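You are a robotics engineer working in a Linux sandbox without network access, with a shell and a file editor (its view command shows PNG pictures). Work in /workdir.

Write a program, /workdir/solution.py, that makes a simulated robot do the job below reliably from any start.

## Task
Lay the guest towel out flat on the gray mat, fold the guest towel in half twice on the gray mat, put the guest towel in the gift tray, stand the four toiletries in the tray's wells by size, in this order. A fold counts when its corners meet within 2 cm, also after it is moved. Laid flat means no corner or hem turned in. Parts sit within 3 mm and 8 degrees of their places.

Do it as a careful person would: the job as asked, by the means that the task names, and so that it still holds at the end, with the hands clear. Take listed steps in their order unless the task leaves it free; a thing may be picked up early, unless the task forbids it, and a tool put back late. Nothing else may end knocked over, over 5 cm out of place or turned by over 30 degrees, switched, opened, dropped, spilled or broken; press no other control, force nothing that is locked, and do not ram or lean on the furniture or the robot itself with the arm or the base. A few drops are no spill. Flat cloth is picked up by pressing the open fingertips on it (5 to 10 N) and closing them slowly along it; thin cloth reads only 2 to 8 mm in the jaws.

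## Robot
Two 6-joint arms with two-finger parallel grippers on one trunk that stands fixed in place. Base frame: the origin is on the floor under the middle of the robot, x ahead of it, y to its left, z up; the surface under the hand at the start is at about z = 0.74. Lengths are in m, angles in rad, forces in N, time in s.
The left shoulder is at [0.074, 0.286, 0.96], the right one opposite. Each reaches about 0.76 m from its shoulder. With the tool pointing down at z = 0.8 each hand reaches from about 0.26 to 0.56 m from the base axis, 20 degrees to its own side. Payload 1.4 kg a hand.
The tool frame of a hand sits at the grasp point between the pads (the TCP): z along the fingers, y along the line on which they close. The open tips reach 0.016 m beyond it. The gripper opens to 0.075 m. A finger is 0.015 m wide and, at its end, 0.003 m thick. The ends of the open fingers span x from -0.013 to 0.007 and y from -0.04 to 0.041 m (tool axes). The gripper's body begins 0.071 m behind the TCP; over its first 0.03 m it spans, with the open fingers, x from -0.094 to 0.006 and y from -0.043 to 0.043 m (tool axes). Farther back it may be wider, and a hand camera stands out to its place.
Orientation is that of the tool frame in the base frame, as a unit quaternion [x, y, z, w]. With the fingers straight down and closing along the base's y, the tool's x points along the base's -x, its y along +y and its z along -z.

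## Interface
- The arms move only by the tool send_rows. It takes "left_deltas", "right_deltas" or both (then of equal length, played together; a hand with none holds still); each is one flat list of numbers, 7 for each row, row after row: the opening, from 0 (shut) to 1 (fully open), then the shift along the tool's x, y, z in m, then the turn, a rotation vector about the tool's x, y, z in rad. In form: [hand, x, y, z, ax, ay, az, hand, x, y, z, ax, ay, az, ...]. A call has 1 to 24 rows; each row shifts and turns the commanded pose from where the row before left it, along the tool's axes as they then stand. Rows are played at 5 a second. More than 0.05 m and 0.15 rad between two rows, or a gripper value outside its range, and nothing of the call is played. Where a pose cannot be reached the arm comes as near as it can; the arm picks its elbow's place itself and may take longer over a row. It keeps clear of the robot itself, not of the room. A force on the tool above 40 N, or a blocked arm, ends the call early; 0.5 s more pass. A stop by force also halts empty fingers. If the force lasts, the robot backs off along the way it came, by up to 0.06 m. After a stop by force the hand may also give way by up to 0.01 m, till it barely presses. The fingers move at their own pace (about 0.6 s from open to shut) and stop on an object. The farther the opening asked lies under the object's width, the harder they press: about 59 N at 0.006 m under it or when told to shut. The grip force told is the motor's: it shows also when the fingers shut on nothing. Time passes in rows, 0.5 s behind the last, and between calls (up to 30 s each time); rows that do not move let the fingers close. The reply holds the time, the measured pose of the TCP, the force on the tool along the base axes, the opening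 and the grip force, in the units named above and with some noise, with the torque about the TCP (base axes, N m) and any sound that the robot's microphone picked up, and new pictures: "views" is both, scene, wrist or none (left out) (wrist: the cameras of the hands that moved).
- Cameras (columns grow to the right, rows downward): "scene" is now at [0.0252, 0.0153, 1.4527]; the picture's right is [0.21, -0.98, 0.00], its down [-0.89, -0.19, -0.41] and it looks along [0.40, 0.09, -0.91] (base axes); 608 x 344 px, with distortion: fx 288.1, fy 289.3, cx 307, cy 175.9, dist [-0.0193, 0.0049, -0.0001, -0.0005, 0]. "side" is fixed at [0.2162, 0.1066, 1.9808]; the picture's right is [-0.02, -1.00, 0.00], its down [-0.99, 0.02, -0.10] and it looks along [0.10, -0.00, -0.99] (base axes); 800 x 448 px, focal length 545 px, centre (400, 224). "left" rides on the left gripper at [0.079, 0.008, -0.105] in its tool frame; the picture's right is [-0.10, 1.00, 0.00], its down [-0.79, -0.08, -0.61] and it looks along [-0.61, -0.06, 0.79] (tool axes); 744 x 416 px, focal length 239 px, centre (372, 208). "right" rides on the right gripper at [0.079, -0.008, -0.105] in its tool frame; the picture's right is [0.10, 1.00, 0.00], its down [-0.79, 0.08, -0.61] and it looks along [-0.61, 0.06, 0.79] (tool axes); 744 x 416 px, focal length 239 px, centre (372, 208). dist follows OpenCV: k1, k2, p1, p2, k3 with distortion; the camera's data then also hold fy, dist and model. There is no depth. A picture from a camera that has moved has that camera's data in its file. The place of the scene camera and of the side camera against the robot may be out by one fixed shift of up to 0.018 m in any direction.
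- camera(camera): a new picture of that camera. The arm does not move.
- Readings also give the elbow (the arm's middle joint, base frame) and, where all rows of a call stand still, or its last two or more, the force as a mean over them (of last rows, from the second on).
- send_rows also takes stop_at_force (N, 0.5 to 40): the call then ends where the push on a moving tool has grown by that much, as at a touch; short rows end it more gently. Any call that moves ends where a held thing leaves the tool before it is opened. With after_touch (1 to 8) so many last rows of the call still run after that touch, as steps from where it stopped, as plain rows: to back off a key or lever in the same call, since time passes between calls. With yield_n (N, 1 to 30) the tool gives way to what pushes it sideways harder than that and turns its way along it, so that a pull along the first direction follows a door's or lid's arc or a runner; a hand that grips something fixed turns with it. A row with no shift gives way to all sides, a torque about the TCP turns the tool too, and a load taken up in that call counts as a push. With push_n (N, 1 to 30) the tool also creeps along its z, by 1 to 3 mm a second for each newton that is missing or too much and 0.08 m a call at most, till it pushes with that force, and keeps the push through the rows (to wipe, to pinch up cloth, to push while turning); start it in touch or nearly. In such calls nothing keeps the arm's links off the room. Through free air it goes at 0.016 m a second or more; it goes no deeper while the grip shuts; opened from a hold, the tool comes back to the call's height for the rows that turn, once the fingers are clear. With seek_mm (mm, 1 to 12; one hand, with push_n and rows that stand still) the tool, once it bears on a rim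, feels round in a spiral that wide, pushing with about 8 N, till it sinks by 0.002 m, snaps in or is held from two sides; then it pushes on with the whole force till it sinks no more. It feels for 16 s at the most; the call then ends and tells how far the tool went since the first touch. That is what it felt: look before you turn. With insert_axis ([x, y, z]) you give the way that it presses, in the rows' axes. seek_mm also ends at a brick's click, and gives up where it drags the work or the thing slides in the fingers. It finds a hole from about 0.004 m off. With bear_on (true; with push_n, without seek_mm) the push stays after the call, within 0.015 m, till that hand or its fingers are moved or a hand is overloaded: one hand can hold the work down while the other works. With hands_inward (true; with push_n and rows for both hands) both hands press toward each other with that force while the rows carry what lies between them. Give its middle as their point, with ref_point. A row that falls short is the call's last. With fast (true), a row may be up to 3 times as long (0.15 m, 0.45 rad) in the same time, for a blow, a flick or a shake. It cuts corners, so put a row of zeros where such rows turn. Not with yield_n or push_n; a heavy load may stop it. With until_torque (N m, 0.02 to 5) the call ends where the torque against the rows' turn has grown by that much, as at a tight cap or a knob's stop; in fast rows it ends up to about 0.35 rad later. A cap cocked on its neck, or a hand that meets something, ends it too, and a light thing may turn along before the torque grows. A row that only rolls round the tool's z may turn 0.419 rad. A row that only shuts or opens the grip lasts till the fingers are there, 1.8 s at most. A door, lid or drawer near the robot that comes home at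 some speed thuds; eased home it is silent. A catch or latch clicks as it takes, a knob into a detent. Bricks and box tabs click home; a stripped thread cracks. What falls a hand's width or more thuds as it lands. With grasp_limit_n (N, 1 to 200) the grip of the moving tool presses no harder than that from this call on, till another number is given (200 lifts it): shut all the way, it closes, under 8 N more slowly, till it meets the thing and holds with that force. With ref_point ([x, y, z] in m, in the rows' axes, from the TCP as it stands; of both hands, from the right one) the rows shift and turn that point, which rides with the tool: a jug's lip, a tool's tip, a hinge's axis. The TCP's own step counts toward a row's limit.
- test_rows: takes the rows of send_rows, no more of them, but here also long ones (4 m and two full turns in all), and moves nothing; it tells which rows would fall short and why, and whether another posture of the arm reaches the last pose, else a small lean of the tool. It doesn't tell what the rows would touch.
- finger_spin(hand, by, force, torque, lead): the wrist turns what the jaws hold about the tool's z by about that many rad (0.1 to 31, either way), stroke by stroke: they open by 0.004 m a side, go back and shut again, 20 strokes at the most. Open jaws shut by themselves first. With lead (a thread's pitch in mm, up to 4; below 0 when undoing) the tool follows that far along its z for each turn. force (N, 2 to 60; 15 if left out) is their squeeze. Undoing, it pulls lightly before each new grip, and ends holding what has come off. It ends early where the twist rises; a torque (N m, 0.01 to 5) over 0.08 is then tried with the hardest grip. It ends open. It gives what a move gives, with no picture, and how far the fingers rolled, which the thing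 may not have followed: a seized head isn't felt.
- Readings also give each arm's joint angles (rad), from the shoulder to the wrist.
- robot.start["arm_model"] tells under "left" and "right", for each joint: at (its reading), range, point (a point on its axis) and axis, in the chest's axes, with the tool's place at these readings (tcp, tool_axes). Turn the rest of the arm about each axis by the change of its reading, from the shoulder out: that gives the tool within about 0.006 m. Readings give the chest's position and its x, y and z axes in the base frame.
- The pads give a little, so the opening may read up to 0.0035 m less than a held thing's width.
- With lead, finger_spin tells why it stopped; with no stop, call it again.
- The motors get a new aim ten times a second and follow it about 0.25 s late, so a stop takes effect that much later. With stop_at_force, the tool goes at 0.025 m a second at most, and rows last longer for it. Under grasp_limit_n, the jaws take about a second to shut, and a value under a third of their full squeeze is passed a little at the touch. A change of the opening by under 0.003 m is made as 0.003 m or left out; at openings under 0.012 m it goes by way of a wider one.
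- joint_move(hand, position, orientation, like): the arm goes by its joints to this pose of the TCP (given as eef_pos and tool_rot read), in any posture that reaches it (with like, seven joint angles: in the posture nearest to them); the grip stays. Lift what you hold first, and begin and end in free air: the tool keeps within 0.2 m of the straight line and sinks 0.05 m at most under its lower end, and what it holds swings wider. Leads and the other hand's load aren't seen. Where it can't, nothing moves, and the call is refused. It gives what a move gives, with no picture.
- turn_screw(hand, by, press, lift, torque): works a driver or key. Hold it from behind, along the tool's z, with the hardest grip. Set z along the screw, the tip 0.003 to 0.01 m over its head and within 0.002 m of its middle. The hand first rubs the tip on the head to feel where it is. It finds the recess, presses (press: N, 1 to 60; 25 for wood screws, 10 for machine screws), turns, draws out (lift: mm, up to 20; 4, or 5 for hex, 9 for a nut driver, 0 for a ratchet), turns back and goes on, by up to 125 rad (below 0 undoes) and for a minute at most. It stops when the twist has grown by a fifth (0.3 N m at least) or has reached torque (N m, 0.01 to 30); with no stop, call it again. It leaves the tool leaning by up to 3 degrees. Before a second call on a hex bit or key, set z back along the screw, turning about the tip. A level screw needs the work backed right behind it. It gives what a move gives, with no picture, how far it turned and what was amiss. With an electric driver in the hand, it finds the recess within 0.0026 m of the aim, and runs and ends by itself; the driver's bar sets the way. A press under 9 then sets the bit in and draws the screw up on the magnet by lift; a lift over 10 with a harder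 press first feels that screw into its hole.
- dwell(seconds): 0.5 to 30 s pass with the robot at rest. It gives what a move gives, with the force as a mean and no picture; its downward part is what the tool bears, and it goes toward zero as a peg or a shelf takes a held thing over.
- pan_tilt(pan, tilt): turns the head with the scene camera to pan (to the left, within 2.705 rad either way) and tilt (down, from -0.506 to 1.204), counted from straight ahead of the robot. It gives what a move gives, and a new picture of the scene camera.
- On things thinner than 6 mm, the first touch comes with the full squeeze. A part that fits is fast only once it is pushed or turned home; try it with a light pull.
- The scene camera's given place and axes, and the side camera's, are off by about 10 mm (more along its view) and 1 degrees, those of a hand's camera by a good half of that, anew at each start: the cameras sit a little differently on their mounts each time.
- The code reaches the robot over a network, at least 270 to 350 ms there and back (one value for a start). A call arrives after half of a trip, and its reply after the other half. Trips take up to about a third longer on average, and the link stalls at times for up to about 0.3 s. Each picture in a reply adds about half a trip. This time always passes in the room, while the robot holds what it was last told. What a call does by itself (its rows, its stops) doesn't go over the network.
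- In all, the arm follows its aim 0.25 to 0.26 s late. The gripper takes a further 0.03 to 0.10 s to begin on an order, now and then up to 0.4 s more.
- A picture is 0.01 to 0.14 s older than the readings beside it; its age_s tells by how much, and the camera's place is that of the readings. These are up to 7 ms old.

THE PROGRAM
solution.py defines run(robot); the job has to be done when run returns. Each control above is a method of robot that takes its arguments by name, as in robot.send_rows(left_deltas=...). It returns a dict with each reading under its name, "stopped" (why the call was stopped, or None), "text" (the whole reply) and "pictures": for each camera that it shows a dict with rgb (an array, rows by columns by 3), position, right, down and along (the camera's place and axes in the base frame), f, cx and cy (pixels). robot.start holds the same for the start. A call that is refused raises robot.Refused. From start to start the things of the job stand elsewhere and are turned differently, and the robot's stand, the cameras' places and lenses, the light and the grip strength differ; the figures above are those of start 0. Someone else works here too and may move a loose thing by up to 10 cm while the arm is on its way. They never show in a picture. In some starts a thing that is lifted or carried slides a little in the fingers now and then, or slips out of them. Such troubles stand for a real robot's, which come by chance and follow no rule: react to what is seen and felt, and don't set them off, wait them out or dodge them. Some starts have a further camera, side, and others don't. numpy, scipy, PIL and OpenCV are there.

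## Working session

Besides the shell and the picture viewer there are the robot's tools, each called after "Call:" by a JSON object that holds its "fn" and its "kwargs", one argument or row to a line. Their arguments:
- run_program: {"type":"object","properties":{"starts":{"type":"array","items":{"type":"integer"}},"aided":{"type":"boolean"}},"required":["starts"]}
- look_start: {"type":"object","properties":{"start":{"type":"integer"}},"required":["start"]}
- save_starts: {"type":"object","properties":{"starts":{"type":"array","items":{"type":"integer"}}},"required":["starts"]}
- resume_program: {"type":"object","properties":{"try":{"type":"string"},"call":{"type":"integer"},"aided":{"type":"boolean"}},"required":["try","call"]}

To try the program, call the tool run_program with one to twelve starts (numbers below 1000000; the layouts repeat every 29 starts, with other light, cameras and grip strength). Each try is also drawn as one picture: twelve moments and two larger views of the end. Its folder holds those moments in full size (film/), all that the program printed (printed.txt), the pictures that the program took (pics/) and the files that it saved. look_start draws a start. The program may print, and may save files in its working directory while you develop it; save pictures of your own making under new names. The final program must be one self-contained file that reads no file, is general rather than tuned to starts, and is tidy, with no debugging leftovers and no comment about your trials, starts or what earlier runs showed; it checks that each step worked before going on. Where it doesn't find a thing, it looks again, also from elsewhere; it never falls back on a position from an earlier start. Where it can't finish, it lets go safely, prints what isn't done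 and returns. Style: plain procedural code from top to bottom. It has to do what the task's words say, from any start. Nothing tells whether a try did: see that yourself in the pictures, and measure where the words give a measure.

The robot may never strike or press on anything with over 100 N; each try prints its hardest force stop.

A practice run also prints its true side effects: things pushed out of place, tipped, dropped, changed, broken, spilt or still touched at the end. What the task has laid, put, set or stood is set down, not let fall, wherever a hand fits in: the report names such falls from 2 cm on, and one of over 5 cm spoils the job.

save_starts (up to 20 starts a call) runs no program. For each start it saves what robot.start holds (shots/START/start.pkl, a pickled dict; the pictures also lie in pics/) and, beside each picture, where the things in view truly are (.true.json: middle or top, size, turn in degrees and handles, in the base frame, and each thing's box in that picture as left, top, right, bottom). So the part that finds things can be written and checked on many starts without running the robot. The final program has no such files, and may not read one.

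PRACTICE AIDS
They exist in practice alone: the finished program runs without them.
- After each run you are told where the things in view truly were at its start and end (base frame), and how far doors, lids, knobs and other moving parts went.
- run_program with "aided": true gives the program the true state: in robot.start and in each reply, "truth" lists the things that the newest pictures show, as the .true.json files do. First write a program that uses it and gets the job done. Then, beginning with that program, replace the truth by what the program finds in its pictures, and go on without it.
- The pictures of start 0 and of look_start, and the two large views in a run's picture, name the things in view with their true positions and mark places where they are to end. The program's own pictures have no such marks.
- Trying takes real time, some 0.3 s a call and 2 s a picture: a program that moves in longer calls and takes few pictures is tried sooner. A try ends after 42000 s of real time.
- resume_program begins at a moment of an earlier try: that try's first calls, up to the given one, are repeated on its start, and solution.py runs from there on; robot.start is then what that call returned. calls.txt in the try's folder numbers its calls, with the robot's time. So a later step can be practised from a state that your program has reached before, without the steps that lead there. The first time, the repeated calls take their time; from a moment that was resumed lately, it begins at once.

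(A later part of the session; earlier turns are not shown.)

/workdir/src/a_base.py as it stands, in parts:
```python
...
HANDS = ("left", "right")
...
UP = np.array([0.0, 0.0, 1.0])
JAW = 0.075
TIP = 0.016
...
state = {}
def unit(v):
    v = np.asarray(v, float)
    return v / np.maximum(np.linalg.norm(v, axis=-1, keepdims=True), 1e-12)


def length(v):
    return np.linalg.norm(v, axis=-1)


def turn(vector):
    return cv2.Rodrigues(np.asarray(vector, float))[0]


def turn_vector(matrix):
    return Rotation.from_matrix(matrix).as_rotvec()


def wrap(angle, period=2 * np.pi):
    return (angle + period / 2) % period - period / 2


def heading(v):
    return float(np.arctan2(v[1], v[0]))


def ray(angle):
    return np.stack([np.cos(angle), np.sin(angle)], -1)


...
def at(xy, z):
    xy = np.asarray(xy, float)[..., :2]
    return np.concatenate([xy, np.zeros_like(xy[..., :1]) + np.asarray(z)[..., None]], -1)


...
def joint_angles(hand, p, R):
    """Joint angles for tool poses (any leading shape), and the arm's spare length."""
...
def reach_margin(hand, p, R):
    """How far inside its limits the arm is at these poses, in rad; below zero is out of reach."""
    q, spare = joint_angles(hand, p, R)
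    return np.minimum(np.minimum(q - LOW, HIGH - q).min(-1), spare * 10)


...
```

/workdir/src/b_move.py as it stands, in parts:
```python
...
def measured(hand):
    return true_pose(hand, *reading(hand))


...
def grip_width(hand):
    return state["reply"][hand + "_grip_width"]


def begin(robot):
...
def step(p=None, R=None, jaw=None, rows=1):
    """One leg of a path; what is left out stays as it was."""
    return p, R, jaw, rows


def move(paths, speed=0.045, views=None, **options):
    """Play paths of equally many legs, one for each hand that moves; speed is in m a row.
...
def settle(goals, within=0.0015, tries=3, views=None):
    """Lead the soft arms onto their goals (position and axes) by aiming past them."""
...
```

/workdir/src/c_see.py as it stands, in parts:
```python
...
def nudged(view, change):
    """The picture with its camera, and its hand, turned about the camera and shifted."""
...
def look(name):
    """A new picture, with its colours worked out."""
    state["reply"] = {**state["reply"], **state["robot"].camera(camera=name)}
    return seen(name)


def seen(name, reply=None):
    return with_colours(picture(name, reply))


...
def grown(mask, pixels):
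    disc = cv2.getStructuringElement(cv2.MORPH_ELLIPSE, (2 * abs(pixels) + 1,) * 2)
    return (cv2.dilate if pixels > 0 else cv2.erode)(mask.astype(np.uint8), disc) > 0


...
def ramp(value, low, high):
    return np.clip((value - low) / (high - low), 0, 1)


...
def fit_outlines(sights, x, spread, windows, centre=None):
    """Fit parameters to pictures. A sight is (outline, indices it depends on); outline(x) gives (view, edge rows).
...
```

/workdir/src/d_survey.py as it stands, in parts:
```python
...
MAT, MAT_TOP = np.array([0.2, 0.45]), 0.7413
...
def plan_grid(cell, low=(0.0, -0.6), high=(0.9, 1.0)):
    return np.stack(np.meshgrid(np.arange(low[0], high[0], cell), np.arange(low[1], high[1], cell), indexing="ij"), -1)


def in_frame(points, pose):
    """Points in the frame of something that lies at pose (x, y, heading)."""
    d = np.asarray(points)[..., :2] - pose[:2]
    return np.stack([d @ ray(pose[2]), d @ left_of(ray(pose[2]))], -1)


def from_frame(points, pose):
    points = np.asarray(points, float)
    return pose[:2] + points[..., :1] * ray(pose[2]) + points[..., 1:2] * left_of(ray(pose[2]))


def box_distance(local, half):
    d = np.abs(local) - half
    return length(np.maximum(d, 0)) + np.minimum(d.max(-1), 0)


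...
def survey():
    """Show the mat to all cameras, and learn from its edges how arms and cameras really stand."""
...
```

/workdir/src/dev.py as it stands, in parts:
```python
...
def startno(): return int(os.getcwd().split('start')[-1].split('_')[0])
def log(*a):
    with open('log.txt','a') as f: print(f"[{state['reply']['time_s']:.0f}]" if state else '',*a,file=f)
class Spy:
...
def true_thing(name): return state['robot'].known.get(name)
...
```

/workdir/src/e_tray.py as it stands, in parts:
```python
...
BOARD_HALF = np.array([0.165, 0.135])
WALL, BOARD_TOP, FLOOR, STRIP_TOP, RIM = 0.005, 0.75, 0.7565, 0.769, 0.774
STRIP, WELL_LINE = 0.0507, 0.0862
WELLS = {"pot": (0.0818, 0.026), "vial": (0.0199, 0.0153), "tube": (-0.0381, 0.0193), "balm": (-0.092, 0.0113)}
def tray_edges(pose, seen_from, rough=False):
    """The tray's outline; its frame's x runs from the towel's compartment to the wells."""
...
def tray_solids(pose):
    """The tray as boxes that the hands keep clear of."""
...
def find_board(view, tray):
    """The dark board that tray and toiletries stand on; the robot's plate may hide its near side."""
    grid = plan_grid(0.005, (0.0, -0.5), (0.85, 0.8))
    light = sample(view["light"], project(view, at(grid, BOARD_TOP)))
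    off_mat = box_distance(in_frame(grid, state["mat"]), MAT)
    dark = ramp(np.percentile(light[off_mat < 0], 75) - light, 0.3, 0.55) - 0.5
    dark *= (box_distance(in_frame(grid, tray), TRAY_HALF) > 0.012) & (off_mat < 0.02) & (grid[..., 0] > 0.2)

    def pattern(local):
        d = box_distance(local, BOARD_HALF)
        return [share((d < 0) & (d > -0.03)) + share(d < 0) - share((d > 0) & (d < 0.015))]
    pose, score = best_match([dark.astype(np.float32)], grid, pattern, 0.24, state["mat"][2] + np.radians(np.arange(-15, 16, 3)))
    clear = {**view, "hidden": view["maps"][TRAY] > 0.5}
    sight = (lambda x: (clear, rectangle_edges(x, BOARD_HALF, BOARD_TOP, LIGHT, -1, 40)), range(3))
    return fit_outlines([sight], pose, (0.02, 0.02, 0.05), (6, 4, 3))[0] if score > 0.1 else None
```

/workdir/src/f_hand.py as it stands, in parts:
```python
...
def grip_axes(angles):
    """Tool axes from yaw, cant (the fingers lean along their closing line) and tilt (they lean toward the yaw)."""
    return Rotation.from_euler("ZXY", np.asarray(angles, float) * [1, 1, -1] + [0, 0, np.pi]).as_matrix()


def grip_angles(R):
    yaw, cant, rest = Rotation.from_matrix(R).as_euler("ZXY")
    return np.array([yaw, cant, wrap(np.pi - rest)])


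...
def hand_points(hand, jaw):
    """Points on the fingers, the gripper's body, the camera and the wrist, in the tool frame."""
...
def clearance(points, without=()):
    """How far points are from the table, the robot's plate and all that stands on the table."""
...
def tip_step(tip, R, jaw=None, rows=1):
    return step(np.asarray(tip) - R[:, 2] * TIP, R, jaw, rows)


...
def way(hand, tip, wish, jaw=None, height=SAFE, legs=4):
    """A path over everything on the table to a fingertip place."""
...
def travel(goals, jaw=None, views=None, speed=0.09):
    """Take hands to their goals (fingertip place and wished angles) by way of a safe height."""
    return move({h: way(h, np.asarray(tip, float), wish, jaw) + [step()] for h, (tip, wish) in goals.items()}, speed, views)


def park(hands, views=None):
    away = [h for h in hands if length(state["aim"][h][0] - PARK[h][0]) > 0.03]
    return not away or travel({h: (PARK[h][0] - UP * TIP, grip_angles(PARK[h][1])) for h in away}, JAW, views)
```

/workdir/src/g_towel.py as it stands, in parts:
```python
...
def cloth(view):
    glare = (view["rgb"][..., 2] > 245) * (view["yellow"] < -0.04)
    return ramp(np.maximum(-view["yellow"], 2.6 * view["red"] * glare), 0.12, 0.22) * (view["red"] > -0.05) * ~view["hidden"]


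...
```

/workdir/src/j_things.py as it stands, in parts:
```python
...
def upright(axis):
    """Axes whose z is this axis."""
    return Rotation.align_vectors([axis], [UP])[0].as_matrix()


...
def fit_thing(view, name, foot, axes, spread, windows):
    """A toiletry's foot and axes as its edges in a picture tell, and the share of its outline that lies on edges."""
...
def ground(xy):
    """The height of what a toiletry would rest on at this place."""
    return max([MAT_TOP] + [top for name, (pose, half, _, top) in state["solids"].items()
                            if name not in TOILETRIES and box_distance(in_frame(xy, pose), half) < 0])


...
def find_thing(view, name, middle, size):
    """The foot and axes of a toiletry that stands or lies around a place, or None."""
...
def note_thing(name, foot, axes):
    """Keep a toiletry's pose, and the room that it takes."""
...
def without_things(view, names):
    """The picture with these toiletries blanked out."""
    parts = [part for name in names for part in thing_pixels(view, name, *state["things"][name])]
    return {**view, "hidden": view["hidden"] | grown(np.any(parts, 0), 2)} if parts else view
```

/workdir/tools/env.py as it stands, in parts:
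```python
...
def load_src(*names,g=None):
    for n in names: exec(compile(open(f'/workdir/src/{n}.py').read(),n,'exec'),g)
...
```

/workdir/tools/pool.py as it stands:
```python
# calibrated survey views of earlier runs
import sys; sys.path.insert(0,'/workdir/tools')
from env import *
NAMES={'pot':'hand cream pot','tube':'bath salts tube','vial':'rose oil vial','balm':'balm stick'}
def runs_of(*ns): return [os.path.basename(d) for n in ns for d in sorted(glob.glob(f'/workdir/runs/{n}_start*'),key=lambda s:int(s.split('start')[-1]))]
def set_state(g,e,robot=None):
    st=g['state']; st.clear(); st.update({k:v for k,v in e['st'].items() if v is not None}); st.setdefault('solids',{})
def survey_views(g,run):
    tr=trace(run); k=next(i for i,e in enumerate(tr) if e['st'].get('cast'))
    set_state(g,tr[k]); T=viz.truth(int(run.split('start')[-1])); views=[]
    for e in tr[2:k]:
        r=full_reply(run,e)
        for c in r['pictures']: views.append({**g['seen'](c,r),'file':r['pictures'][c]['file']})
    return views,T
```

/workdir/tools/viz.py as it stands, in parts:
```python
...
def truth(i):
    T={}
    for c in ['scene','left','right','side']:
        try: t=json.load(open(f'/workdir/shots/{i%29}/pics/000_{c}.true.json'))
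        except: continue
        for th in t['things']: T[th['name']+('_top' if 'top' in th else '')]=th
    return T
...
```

View /workdir/tmp/m.png

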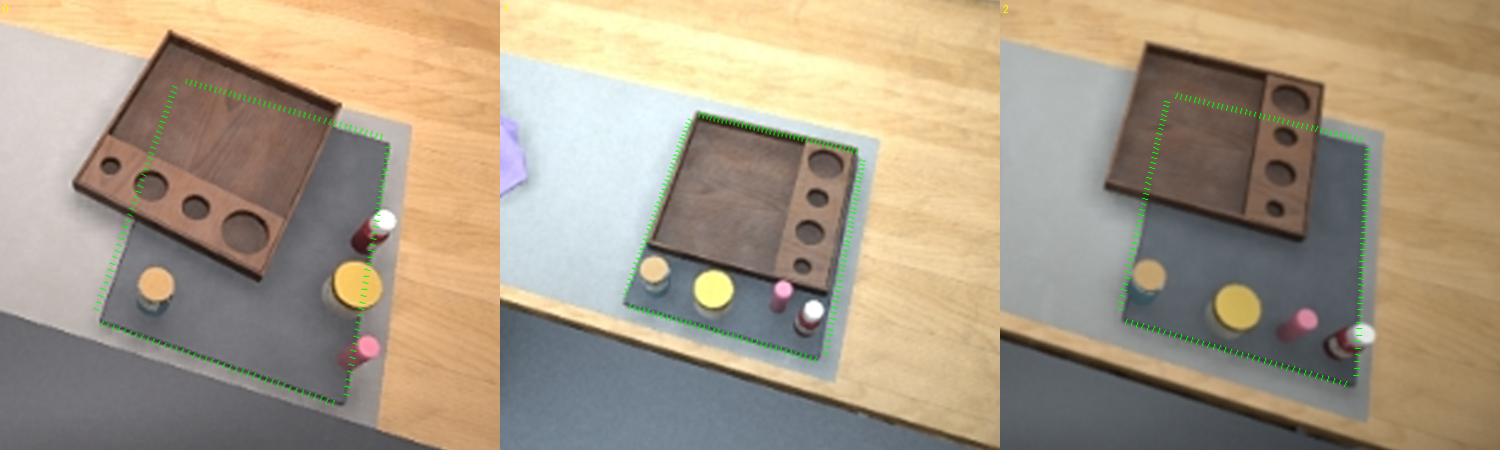

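```bash
cd /workdir; sed -i 's/BOARD_TOP, LIGHT, -1, 40)/BOARD_TOP, LIGHT, 1, 40)/' src/e_tray.py; python3 tmp/t2.py 2>&1 | cut -c1-3,28-45 | paste - - - -
cat > src/k_wells.py <<'E'


# ---------------------------------------------------------------- standing the toiletries in their wells

SPINS = np.arange(24) * np.pi / 12
GRIP_FORCE = 25.0


def note_tray(pose):
    state["tray"] = pose
    state["solids"].update(tray_solids(pose))
    if "towel" in state["solids"]:
        state["solids"]["towel"] = np.append(from_frame(COMPARTMENT, pose), pose[2]), np.array([0.06, 0.09]), 0.0, 0.79


def well(name):
    return at(from_frame([WELL_LINE, WELLS[name][0]], state["tray"]), FLOOR)


def take_stock(view):
    """Note the tray and the toiletries that a picture of the whole table shows; returns those that it shows."""
    found = []
    for name in ("pot", "tube", "balm", "vial"):
        pose = find_thing(without_things(view, found), name, state["mat"][:2], 0.7)
        if pose is not None:
            note_thing(name, *pose)
            found.append(name)
    return found


def grasp_pose(name, foot, axes, spin, lean):
    """The fingertips' middle and the hand's axes for a grasp across a toiletry's upper part."""
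    R = axes @ grip_axes(np.stack(np.broadcast_arrays(spin, 0.0, lean), -1))
    return foot + axes[:, 2] * (TOILETRIES[name][1] - TOILETRIES[name][5] + 0.006) + R[..., 2] * 0.006, R


def best_spin(hand, name, foot, axes, lean, spare):
    """The turn about a toiletry's axis that leaves arm and hand the most room, and a cost that is above 10 if none does."""
    tips, R = grasp_pose(name, foot, axes, SPINS, lean)
    jaw = min(2 * TOILETRIES[name][0] + spare, JAW)
    places, points = tips - R[..., 2] * TIP, hand_points(hand, jaw)
    margin = np.minimum(*(reach_margin(hand, places + UP * z, R) for z in (-0.005, 0.06)))
    room = clearance(places[:, None] + points @ R.transpose(0, 2, 1), [name]).min(1)
    roll = np.abs(joint_angles(hand, places, R)[0][:, 5])
    cost = ramp(-margin, -0.4, 0) + 1.5 * ramp(-room, -0.014, 0) + 0.1 * roll + 10 * (margin < 0.08) + 10 * (room < 0.002)
    return SPINS[cost.argmin()], cost.min()


def plan_move(name, goal, hands=HANDS, leans=np.arange(-9, 10) * 0.1):
    """The hand and lean that serve both where a toiletry is and where it is to stand, and their cost."""
    options = [(best_spin(hand, name, *state["things"][name], lean, 0.02)[1] + abs(lean - 0.05)
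                + best_spin(hand, name, goal, np.eye(3), lean, 0.012)[1], hand, lean) for hand in hands for lean in leans]
    return min(options)


def free_spot(name):
    """A bare, level place near a toiletry, where it can be stood up."""
    spots = plan_grid(0.02, (0.24, -0.25), (0.45, 0.3)).reshape(-1, 2)
    level = box_distance(in_frame(spots, state["mat"]), MAT) < -0.03
    for other, (pose, half, rounding, _) in state["solids"].items():
        beside = box_distance(in_frame(spots, pose), half) - rounding
        level &= np.abs(beside) > 0.03 if other == "board" else (beside > 0.045) | (other == name)
    spots = spots[level][np.argsort(length(spots[level] - state["things"][name][0][:2]))][:40:4]
    plans = [(plan_move(name, at(spot, ground(spot)), leans=(-0.9, -0.8, -0.7, 0.9, 1.0, 1.1)), at(spot, ground(spot))) for spot in spots]
    return min(plans, key=lambda plan: plan[0][0] + 2 * length(plan[1] - state["things"][name][0]), default=((np.inf, None, None), None))


def close_look(hand, name):
    """Find a toiletry anew in the hand's newest picture; returns whether it is there."""
    view = seen(hand)
    view = without_things(view, [other for other in ("vial", "balm") if other != name and other in state["things"]])
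    pose = find_thing(view, name, state["things"][name][0][:2], 0.13)
    if pose is None:
        return False
    standing = pose[1][2, 2] > 0.5
    foot, axes, agrees = fit_thing(view, name, *pose, [0.01, 0.01, 0.004, 0.2, 0.2], (10, 7, 5, 3, 2))
    if standing and axes[2, 2] > np.cos(0.14):
        foot, axes, agrees = fit_thing(view, name, foot, np.eye(3), [0.01, 0.01, 0.004, 1e-4, 1e-4], (3, 2))
    log("close", name, round(state["score"], 2), round(agrees, 2), off_truth(name, foot, axes))
    note_thing(name, foot, axes)
    return agrees > 0.3


def pick(hand, name, lean):
    """Grasp a toiletry; returns its foot and axes in the tool frame, or None."""
    radius = TOILETRIES[name][0]
    jaw = min(2 * radius + 0.02, JAW)
    for height in (0.075, 0.06, 0.05):
        before = state["things"][name][0]
        spin, cost = best_spin(hand, name, *state["things"][name], lean, 0.02)
        tip, R = grasp_pose(name, *state["things"][name], spin, lean)
        log("pick", name, hand, lean, spin, round(cost, 2))
        if cost > 10 or not travel({hand: (tip + UP * height, grip_angles(R))}, JAW, "wrist") or not close_look(hand, name):
            return None
        if length(state["things"][name][0] - before) < 0.02:
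            break
    else:
        return None
    foot, axes = state["things"][name]
    tip, R = grasp_pose(name, foot, axes, heading(-(axes.T @ R)[:, 0]), lean)
    over, down = tip_step(tip + UP * 0.045, R, jaw), tip_step(tip, R, jaw, 4)
    move({hand: [over]})
    settle({hand: over[:2]}, 0.002, 2)
    if not move({hand: [step(state["aim"][hand][0] + down[0] - over[0], rows=4)]}):
        return None
    settle({hand: down[:2]}, 0.002, 2)
    move({hand: [step(jaw=0.0), step(rows=3)]}, grasp_limit_n=GRIP_FORCE, views="wrist")
    log("gripped", grip_width(hand), state["reply"][hand + "_finger_force"], measured(hand)[0] - down[0])
    if abs(grip_width(hand) - 2 * radius) > 0.007:
        return None
    p, R = measured(hand)
    foot, axes = R.T @ (foot - p), R.T @ axes
    return in_hand(hand, name, foot * [1, 0, 1], upright(unit(axes[:, 2] * [1, 0, 1])), 0.003)


def in_hand(hand, name, foot, axes, slide):
    """The held toiletry's foot and axes in the tool frame, as the hand's newest picture shows them, or None."""
    view = seen(hand)
    p, R = view["tool"]
    fits = [fit_thing(view, name, p + R @ foot, R @ axes, [slide] * 3 + [15 * slide] * 2, windows) for windows in ((4, 3, 2), (16, 11, 7, 4, 3, 2))]
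    foot, axes, agrees = max(fits, key=lambda fit: fit[2])
    log("held", name, R.T @ (foot - p), R.T @ axes[:, 2], [round(fit[2], 2) for fit in fits], off_truth(name, foot, axes))
    state["things"][name] = foot, axes
    return (R.T @ (foot - p), R.T @ axes) if agrees > 0.25 and grip_width(hand) > TOILETRIES[name][0] else None


def standing_pose(hand, held, foot):
    """The tool's pose, near its aim, that stands what it holds upright with its foot at a place."""
    R = state["aim"][hand][1]
    R = upright(R @ held[1][:, 2]).T @ R
    return foot - R @ held[0], R


def tray_from_hand(hand):
    """How the tray lies in the hand's newest picture: its pose and how much higher it seems, or None."""
    view = seen(hand)
    view = without_things({**view, "hidden": view["hidden"] | grown(cloth(view) > 0.5, 4)}, state["things"])

    def sight(x):
        return nudged(view, np.array([x[4], x[5], 0, 0, 0, -x[3]])), tray_edges(x[:3], view["p"])
    x, counts = fit_outlines([(sight, range(6))], np.append(state["tray"], [0, 0, 0]), [0.01, 0.01, 0.04, 0.003, 0.008, 0.008], (12, 8, 5, 3, 2))
    log("tray", x - np.append(state["tray"], [0, 0, 0]), counts)
    return (sight(x)[0], view, x[:3]) if counts[0, 1] > max(0.3 * counts[0, 0], 25) else None


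def bring(hand, name, held, lean, goal):
    """Carry a held toiletry, as low as what stands around allows, until it hangs over a place."""
    tip, R = grasp_pose(name, goal + UP * 0.028, np.eye(3), best_spin(hand, name, goal, np.eye(3), lean, 0.012)[0], lean)
    ring = held[0] + at(ray(SPINS[::3]) * TOILETRIES[name][0], 0.0) @ held[1].T
    points = np.vstack([ring, hand_points(hand, 2 * TOILETRIES[name][0])])
    for height in (0.82, 0.84, 0.86, 0.885):
        path = way(hand, tip, grip_angles(R), height=height, legs=8)
        if min(clearance(leg[0] + points @ leg[1].T, [name]).min() for leg in path[:-1]) > 0.012:
            break
    log("bring", height)
    return move({hand: path + [step()]}, 0.04, "wrist")


def into_well(hand, name, held):
    """Bring the held toiletry over its well by sight, and press it home; returns whether it went down."""
    for gap, last in ((0.012, False), (0.004, True)):
        held = in_hand(hand, name, *held, 0.003)
        sighted = held and tray_from_hand(hand)
        if not sighted:
            return False
        fitted, view, pose = sighted
        spot = at(from_frame([WELL_LINE, WELLS[name][0]], pose), STRIP_TOP)
        spot = view["p"] + view["R"] @ fitted["R"].T @ (spot - fitted["p"])
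        goal = standing_pose(hand, held, spot + UP * gap)
        log("well", spot - well(name), measured(hand)[0] - goal[0])
        move({hand: [step(state["aim"][hand][0] + goal[0] - measured(hand)[0], turn(turn_vector(goal[1] @ measured(hand)[1].T)) @ state["aim"][hand][1], rows=2)]})
        settle({hand: goal}, 0.0008, 4, DEV_VIEWS if last else "wrist")
    log("aligned", measured(hand)[0] - goal[0], truth_in_well(name))
    down = (-state["aim"][hand][1][2]).tolist()
    for feel in ({}, {"seek_mm": 4}):
        move({hand: [step(rows=9)]}, push_n=5.0, insert_axis=down, views=DEV_VIEWS, **feel)
        p, R = measured(hand)
        sunk = spot[2] - (p + R @ held[0])[2]
        log("sunk", sunk, state["reply"][hand + "_ft_force"], truth_in_well(name), state["reply"]["text"][:200] if feel else "")
        if sunk > 0.007:
            return True
    return False


def release(hand, name):
    """Open the hand a little, and draw it up."""
    jaw = min(2 * TOILETRIES[name][0] + 0.014, JAW)
    p, R = state["aim"][hand]
    move({hand: [step(jaw=jaw, rows=3), step(p + UP * 0.02, rows=2), step(p + UP * 0.06), step(jaw=JAW, rows=2)]}, grasp_limit_n=200, views="wrist")


def in_well(view, name):
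    """Whether a picture from close by shows a toiletry upright and down in its well."""
    foot, axes, agrees = fit_thing(view, name, well(name), np.eye(3), [0.01, 0.01, 0.01, 0.1, 0.1], (10, 7, 4, 3, 2))
    log("in well", name, foot - well(name), axes[:, 2], agrees, truth_in_well(name))
    return agrees > 0.3 and length(foot[:2] - well(name)[:2]) < 0.012 and foot[2] < FLOOR + 0.008 and axes[2, 2] > np.cos(0.14)


def stand_in_well(name):
    """One go at taking a toiletry to its well, or at standing it up if it lies; returns whether it is in its well."""
    goal, lying = well(name), state["things"][name][1][2, 2] < 0.5
    (cost, hand, lean), goal = free_spot(name) if lying else (plan_move(name, goal), goal)
    log("plan", name, round(cost, 2), hand, lean, goal)
    if cost > 10:
        return False
    park([other for other in HANDS if other != hand])
    held = pick(hand, name, lean)
    placed = held and bring(hand, name, held, lean, goal)
    if placed and not lying:
        placed = into_well(hand, name, held)
    elif placed:
        held = in_hand(hand, name, *held, 0.003)
        if held:
            move({hand: [step(*standing_pose(hand, held, goal + UP * 0.012), rows=2)]})
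            move({hand: [step(rows=9)]}, push_n=3.0, insert_axis=(-state["aim"][hand][1][2]).tolist())
    release(hand, name)
    if placed and not lying and in_well(seen(hand), name):
        note_thing(name, well(name), np.eye(3))
        return True
    return False
E
sed -i 's/^STRIP, WELL_LINE = 0.0507, 0.0862/STRIP, WELL_LINE, COMPARTMENT = 0.0507, 0.0862, np.array([-0.036, 0.0])/' src/e_tray.py
cat >> src/dev.py <<'E'
NAMES={'pot':'hand cream pot','tube':'bath salts tube','vial':'rose oil vial','balm':'balm stick'}
def off_truth(name,foot,axes):
    t=true_thing(NAMES[name])
    return 'no truth' if t is None else f"off {np.round((foot+axes[:,2]*TOILETRIES[name][1]/2-t['centre'])*1000,1)} tilt {np.degrees(np.arccos(min(axes[2,2],1))):.0f}/{t['tilt']}"
def truth_in_well(name):
    t,y=true_thing(NAMES[name]),true_thing('gift tray')
    if t is None or y is None: return 'no truth'
    return f"TRUE {np.round((t['centre'][:2]-from_frame([WELL_LINE,WELLS[name][0]],np.array([*y['centre'][:2],np.radians(y['yaw'])])))*1000,1)} z {t['foot_top_z'][0]} tilt {t['tilt']}"
E
cat > src/x8.py <<'E'

DEV_VIEWS,DEV_SCENE,DEV_BOTH='wrist','scene','both'
def run(robot):
    n=startno(); robot=Spy(robot); begin(robot)
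    ok=survey(); view=look('scene'); note_tray(state['caltray']); board=find_board(view,state['tray'])
    state['solids']['board']=(board,BOARD_HALF,0.0,BOARD_TOP); state['solids']['towel']=None; note_tray(state['tray'])
    log('survey',ok,state['tray'],true_thing('gift tray'),take_stock(view))
    for name in TOILETRIES:
        for attempt in range(3):
            if stand_in_well(name): log('DONE',name); break
            park(HANDS); log('AGAIN',name,take_stock(look('scene')))
    park(HANDS); look('scene'); log('END',[truth_in_well(k) for k in TOILETRIES])
E
cat > tmp/t5.py <<'E'
import sys,time; sys.path.insert(0,'/workdir/tools')
from pool import *
g={}; load_src('a_base','b_move','c_see','d_survey','e_tray','f_hand','g_towel','j_things','k_wells',g=g); globals().update({k:v for k,v in g.items() if not k.startswith('__')})
for n in range(29):
    T=viz.truth(n); state.clear(); state.update(solids={'towel':None},things={},mat=np.array([*T['gray mat_top']['top'][:2],np.radians(T['gray mat_top']['yaw']+90)]))
    t=T['gift tray']; note_tray(np.array([*t['centre'][:2],np.radians(t['yaw'])])); b=T['black prep board']
    state['solids']['board']=(np.array([*b['centre'][:2],np.radians(b['yaw']+90)]),BOARD_HALF,0,BOARD_TOP)
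    for k,nm in NAMES.items():
        t=T[nm]; a=np.array([0,-np.sin(np.radians(t['tilt'])),np.cos(np.radians(t['tilt']))]); note_thing(k,t['centre']-a*TOILETRIES[k][1]/2,upright(a))
    s=f'{n:2d}'; t0=time.time()
    for k in TOILETRIES:
        if state['things'][k][1][2,2]<0.5:
            (c,h,l),spot=free_spot(k); s+=f' | UP {c:.1f} {h[0]} {l:.1f} {spot.round(2)}'; note_thing(k,spot,np.eye(3))
        c,h,l=plan_move(k,well(k)); sp=best_spin(h,k,*state['things'][k],l,0.02),best_spin(h,k,well(k),np.eye(3),l,0.012)
        s+=f' | {k} {h[0]} {l:+.1f} {wrap(sp[0][0]):+.1f}:{sp[0][1]:.1f} {wrap(sp[1][0]):+.1f}:{sp[1][1]:.1f}'; note_thing(k,well(k),np.eye(3))
    print(s,'%.0fs'%(time.time()-t0))
E
python3 tmp/t5.py
```

```text
12    -0    4 -0.3 | 	28    -4   -3  0.0 | 	24    -5    0 -0.8 | 	 2    -3    2  0.5 | 
 4    -2    1  0.1 | 	17    -6   -0  0.7 | 	 6    -3    2  0.3 | 	 9    -3    4  0.1 | 
14    -5   -0 -0.7 | 	19    -5    2  0.8 | 	22    -6   -3 -0.0 | 	21    -5    0 -0.5 | 
13    -5    1  1.2 | 	 5    -2    2 -0.3 | 	 8    -4    1  0.1 | 	20    -4    4  0.8 | 
11    -6    0  0.3 | 	26    -8    0  0.8 | 	10    -5   -5  0.2 | 	23    -7   -0  1.0 | 
 3    -8   -4  0.4 | 	16    -2    3 -0.2 | 	18    -4   -1  0.0 | 	27    -7    1  0.4 | 
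 0    -2   -1 -0.3 | 	 1    -5   -1  0.2 | 	15    -3   -6 -0.6 | 	25    -2   -3 -0.1 | 
[7]			
 0 | pot r +0.0 +0.8:0.1 -1.0:0.1 | tube r +0.0 +1.0:0.0 +0.3:0.0 | vial r +0.0 +1.3:0.1 +0.0:0.0 | balm r +0.0 +0.8:0.0 +0.0:0.0 1s
 1 | pot r +0.2 +0.0:0.0 +0.5:0.0 | tube r +0.0 +1.0:0.0 +0.5:0.0 | vial r +0.1 -0.5:0.1 +0.5:0.0 | balm r +0.0 +0.8:0.0 +0.0:0.1 1s
 2 | pot r +0.3 +0.8:0.1 +0.3:0.0 | tube r +0.1 +1.0:0.0 +0.5:0.0 | vial r +0.1 +0.5:0.0 +0.0:0.0 | balm r +0.0 +0.8:0.0 +0.0:0.0 1s
 3 | pot r +0.3 +0.8:0.0 +0.3:0.1 | tube r +0.0 +1.0:0.0 +0.5:0.0 | vial r +0.2 +1.3:0.1 +0.3:0.0 | balm r +0.0 +0.8:0.0 +0.0:0.0 1s
 4 | pot l +0.5 -1.0:0.0 -0.5:0.0 | tube r +0.4 +1.6:0.0 +0.5:0.0 | vial l +0.5 -1.6:0.0 -1.3:0.1 | balm r +0.4 +1.6:0.1 +1.3:0.1 1s
 5 | pot r +0.3 +0.8:0.0 +0.5:0.2 | tube r +0.1 +1.0:0.0 +0.5:0.0 | vial r +0.2 +1.0:0.0 +0.5:0.0 | balm r +0.0 +0.8:0.0 +0.0:0.1 1s
 6 | pot r +0.4 +1.0:0.1 +0.3:0.3 | tube r +0.1 +0.8:0.0 +0.3:0.0 | vial r +0.3 +0.3:0.0 +0.3:0.0 | balm r +0.0 +0.5:0.0 +0.0:0.0 1s
 7 | pot r +0.0 +1.0:0.1 -1.0:0.1 | tube r +0.0 +1.0:0.0 +0.3:0.0 | vial r +0.0 +1.3:0.1 +0.0:0.0 | balm r +0.0 +0.8:0.0 +0.0:0.0 1s
 8 | pot r +0.0 +1.0:0.1 -1.3:0.2 | tube r +0.1 +1.6:0.0 +0.5:0.0 | vial r +0.1 +1.6:0.1 +0.5:0.0 | balm r +0.0 +1.0:0.0 +0.0:0.1 1s
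 9 | pot r +0.0 +1.0:0.1 -1.0:0.1 | tube r +0.0 +1.0:0.0 +0.3:0.0 | vial r +0.0 +1.3:0.1 +0.0:0.0 | balm r +0.0 +0.5:0.0 +0.0:0.0 1s
10 | pot l +0.1 -1.0:0.0 -0.8:0.0 | tube l +0.4 -1.0:0.0 -0.5:0.0 | vial l +0.2 -1.0:0.0 -1.0:0.0 | balm l +0.0 -0.8:0.0 -1.6:0.1 1s
11 | pot r +0.5 -0.8:0.3 +0.3:0.0 | tube r +0.2 +0.8:0.0 +0.3:0.0 | vial r +0.3 +0.5:0.0 +0.3:0.0 | balm r +0.0 +0.5:0.0 +0.0:0.0 1s
12 | pot r -0.2 -0.3:0.1 -1.3:0.2 | tube r +0.0 +0.3:0.1 +0.5:0.0 | vial r +0.1 +0.3:0.0 +0.3:0.0 | balm r +0.1 +0.5:0.0 +0.3:0.0 1s
13 | pot r +0.1 +1.6:0.3 +0.3:0.0 | tube r +0.0 +1.0:0.0 +0.5:0.0 | UP 1.7 r 1.0 [0.4  0.13 0.74] | vial r +0.5 +0.8:0.0 +0.3:0.0 | balm r +0.0 +0.8:0.0 +0.0:0.0 2s
14 | pot r +0.3 +0.8:0.2 +0.5:0.2 | tube r +0.1 +1.0:0.0 +0.5:0.0 | vial r +0.2 +0.5:0.0 +0.5:0.0 | balm r +0.0 +0.8:0.0 +0.0:0.1 1s
15 | pot r +0.6 +1.0:0.1 +0.5:0.1 | tube r +0.4 +1.0:0.0 +0.5:0.0 | vial r +0.4 +1.0:0.0 +0.3:0.0 | balm r +0.1 +0.8:0.0 +0.0:0.1 1s
16 | pot r +0.0 +1.0:0.0 +0.3:0.0 | tube r +0.1 +0.8:0.0 +0.5:0.0 | vial r +0.1 +0.0:0.0 +1.3:0.1 | balm r +0.1 +0.0:0.0 +1.0:0.0 1s
17 | pot r +0.4 +1.0:0.1 +0.3:0.1 | tube r +0.1 +0.8:0.0 +0.3:0.0 | vial r +0.2 +0.5:0.0 +0.3:0.0 | balm r +0.0 +0.5:0.0 +0.0:0.0 1s
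18 | pot r +0.1 +1.0:0.0 +0.5:0.0 | tube l +0.1 -0.8:0.0 -0.5:0.0 | vial r +0.2 +1.0:0.1 +1.3:0.1 | balm l +0.3 -1.0:0.0 -1.0:0.1 1s
19 | pot r +0.5 +1.3:0.4 +0.3:0.0 | tube r +0.1 +1.0:0.0 +0.5:0.0 | vial r +0.3 +0.5:0.0 +0.3:0.0 | balm r +0.0 +0.8:0.0 +0.0:0.0 1s
20 | pot r +0.4 +1.0:0.1 +0.3:0.3 | tube r +0.1 +0.8:0.0 +0.3:0.0 | UP 1.6 r 1.0 [0.34 0.11 0.74] | vial r +0.3 +1.0:0.0 +0.3:0.0 | balm r +0.0 +0.5:0.0 +0.0:0.0 2s
21 | pot r +0.6 +0.5:0.0 +0.5:0.1 | tube r +0.2 +0.8:0.0 +0.5:0.0 | vial r +0.4 +0.8:0.0 +0.0:0.0 | balm r +0.1 +0.5:0.0 -0.3:0.1 1s
22 | pot r +0.5 +1.3:0.1 +0.3:0.2 | tube r +0.1 +0.8:0.0 +0.3:0.0 | vial r +0.3 +1.0:0.1 +0.3:0.1 | balm r +0.0 +0.3:0.0 +0.0:0.0 1s
23 | pot r +0.1 +1.6:0.3 +0.3:0.0 | tube r +0.0 +1.0:0.0 +0.5:0.0 | vial r +0.0 +1.3:0.1 +0.0:0.0 | balm r +0.0 +0.8:0.0 +0.0:0.0 1s
24 | pot r +0.5 +1.0:0.0 +0.5:0.0 | tube l +0.2 -0.5:0.0 -0.8:0.1 | vial r +0.3 +1.0:0.0 +0.3:0.0 | balm r +0.0 +0.8:0.0 +0.0:0.1 1s
25 | pot r +0.0 +1.0:0.0 +0.5:0.0 | tube l +0.0 -1.0:0.0 -0.8:0.0 | UP 2.2 r -0.9 [ 0.34 -0.15  0.75] | vial r +0.1 +0.5:0.0 +1.8:0.1 | UP 1.8 r -0.9 [ 0.28 -0.15  0.75] | balm r +0.2 +0.5:0.0 +1.6:0.1 3s
26 | pot r +0.3 +0.8:0.0 +0.3:0.0 | tube r +0.1 +1.0:0.0 +0.5:0.0 | vial r +0.1 +1.3:0.1 +0.0:0.0 | balm r +0.0 +0.8:0.0 +0.0:0.0 1s
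27 | pot r +0.4 +0.8:0.1 +0.5:0.0 | tube r +0.1 +1.0:0.0 +0.5:0.0 | vial r +0.2 +1.0:0.0 +0.5:0.0 | balm r +0.0 +0.8:0.0 +0.0:0.1 1s
28 | pot r +0.0 +0.0:0.0 +0.8:0.0 | tube l +0.0 -1.0:0.0 -0.5:0.0 | vial r +0.1 +0.3:0.0 +1.0:0.0 | balm l +0.3 -1.3:0.0 -1.6:0.1 1s
```

```bash
cd /workdir && ls && ls src tools && wc -l src/*.py && cat tools/build.sh
```

```text
__pycache__
pics
runs
shots
solution.py
src
start0
tmp
tools
src:
a_base.py
b_move.py
c_see.py
d_survey.py
dev.py
e_tray.py
f_hand.py
g_towel.py
h_cloth.py
i_fold.py
j_things.py
k_wells.py
old
x2.py
x3.py
x4.py
x5.py
x6.py
x7.py
x8.py
xp.py

tools:
build.sh
env.py
f1.py
f2.py
f3.py
fake.py
fake_resume.py
hz.py
kin.py
lay.py
lg.py
lib0.py
montage.py
pinches.py
plan.py
pool.py
summ.py
viz.py
wr.py
wt.py
   138 src/a_base.py
   113 src/b_move.py
   229 src/c_see.py
   148 src/d_survey.py
    72 src/dev.py
    88 src/e_tray.py
   124 src/f_hand.py
   120 src/g_towel.py
   297 src/h_cloth.py
   133 src/i_fold.py
   119 src/j_things.py
   220 src/k_wells.py
   107 src/x2.py
    63 src/x3.py
    69 src/x4.py
    21 src/x5.py
    33 src/x6.py
    37 src/x7.py
    12 src/x8.py
    25 src/xp.py
  2168 total
#!/bin/bash
cd /workdir; cat $(for n in "$@"; do echo src/$n.py; done) > solution.py; python -m py_compile solution.py && wc -l solution.py
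```

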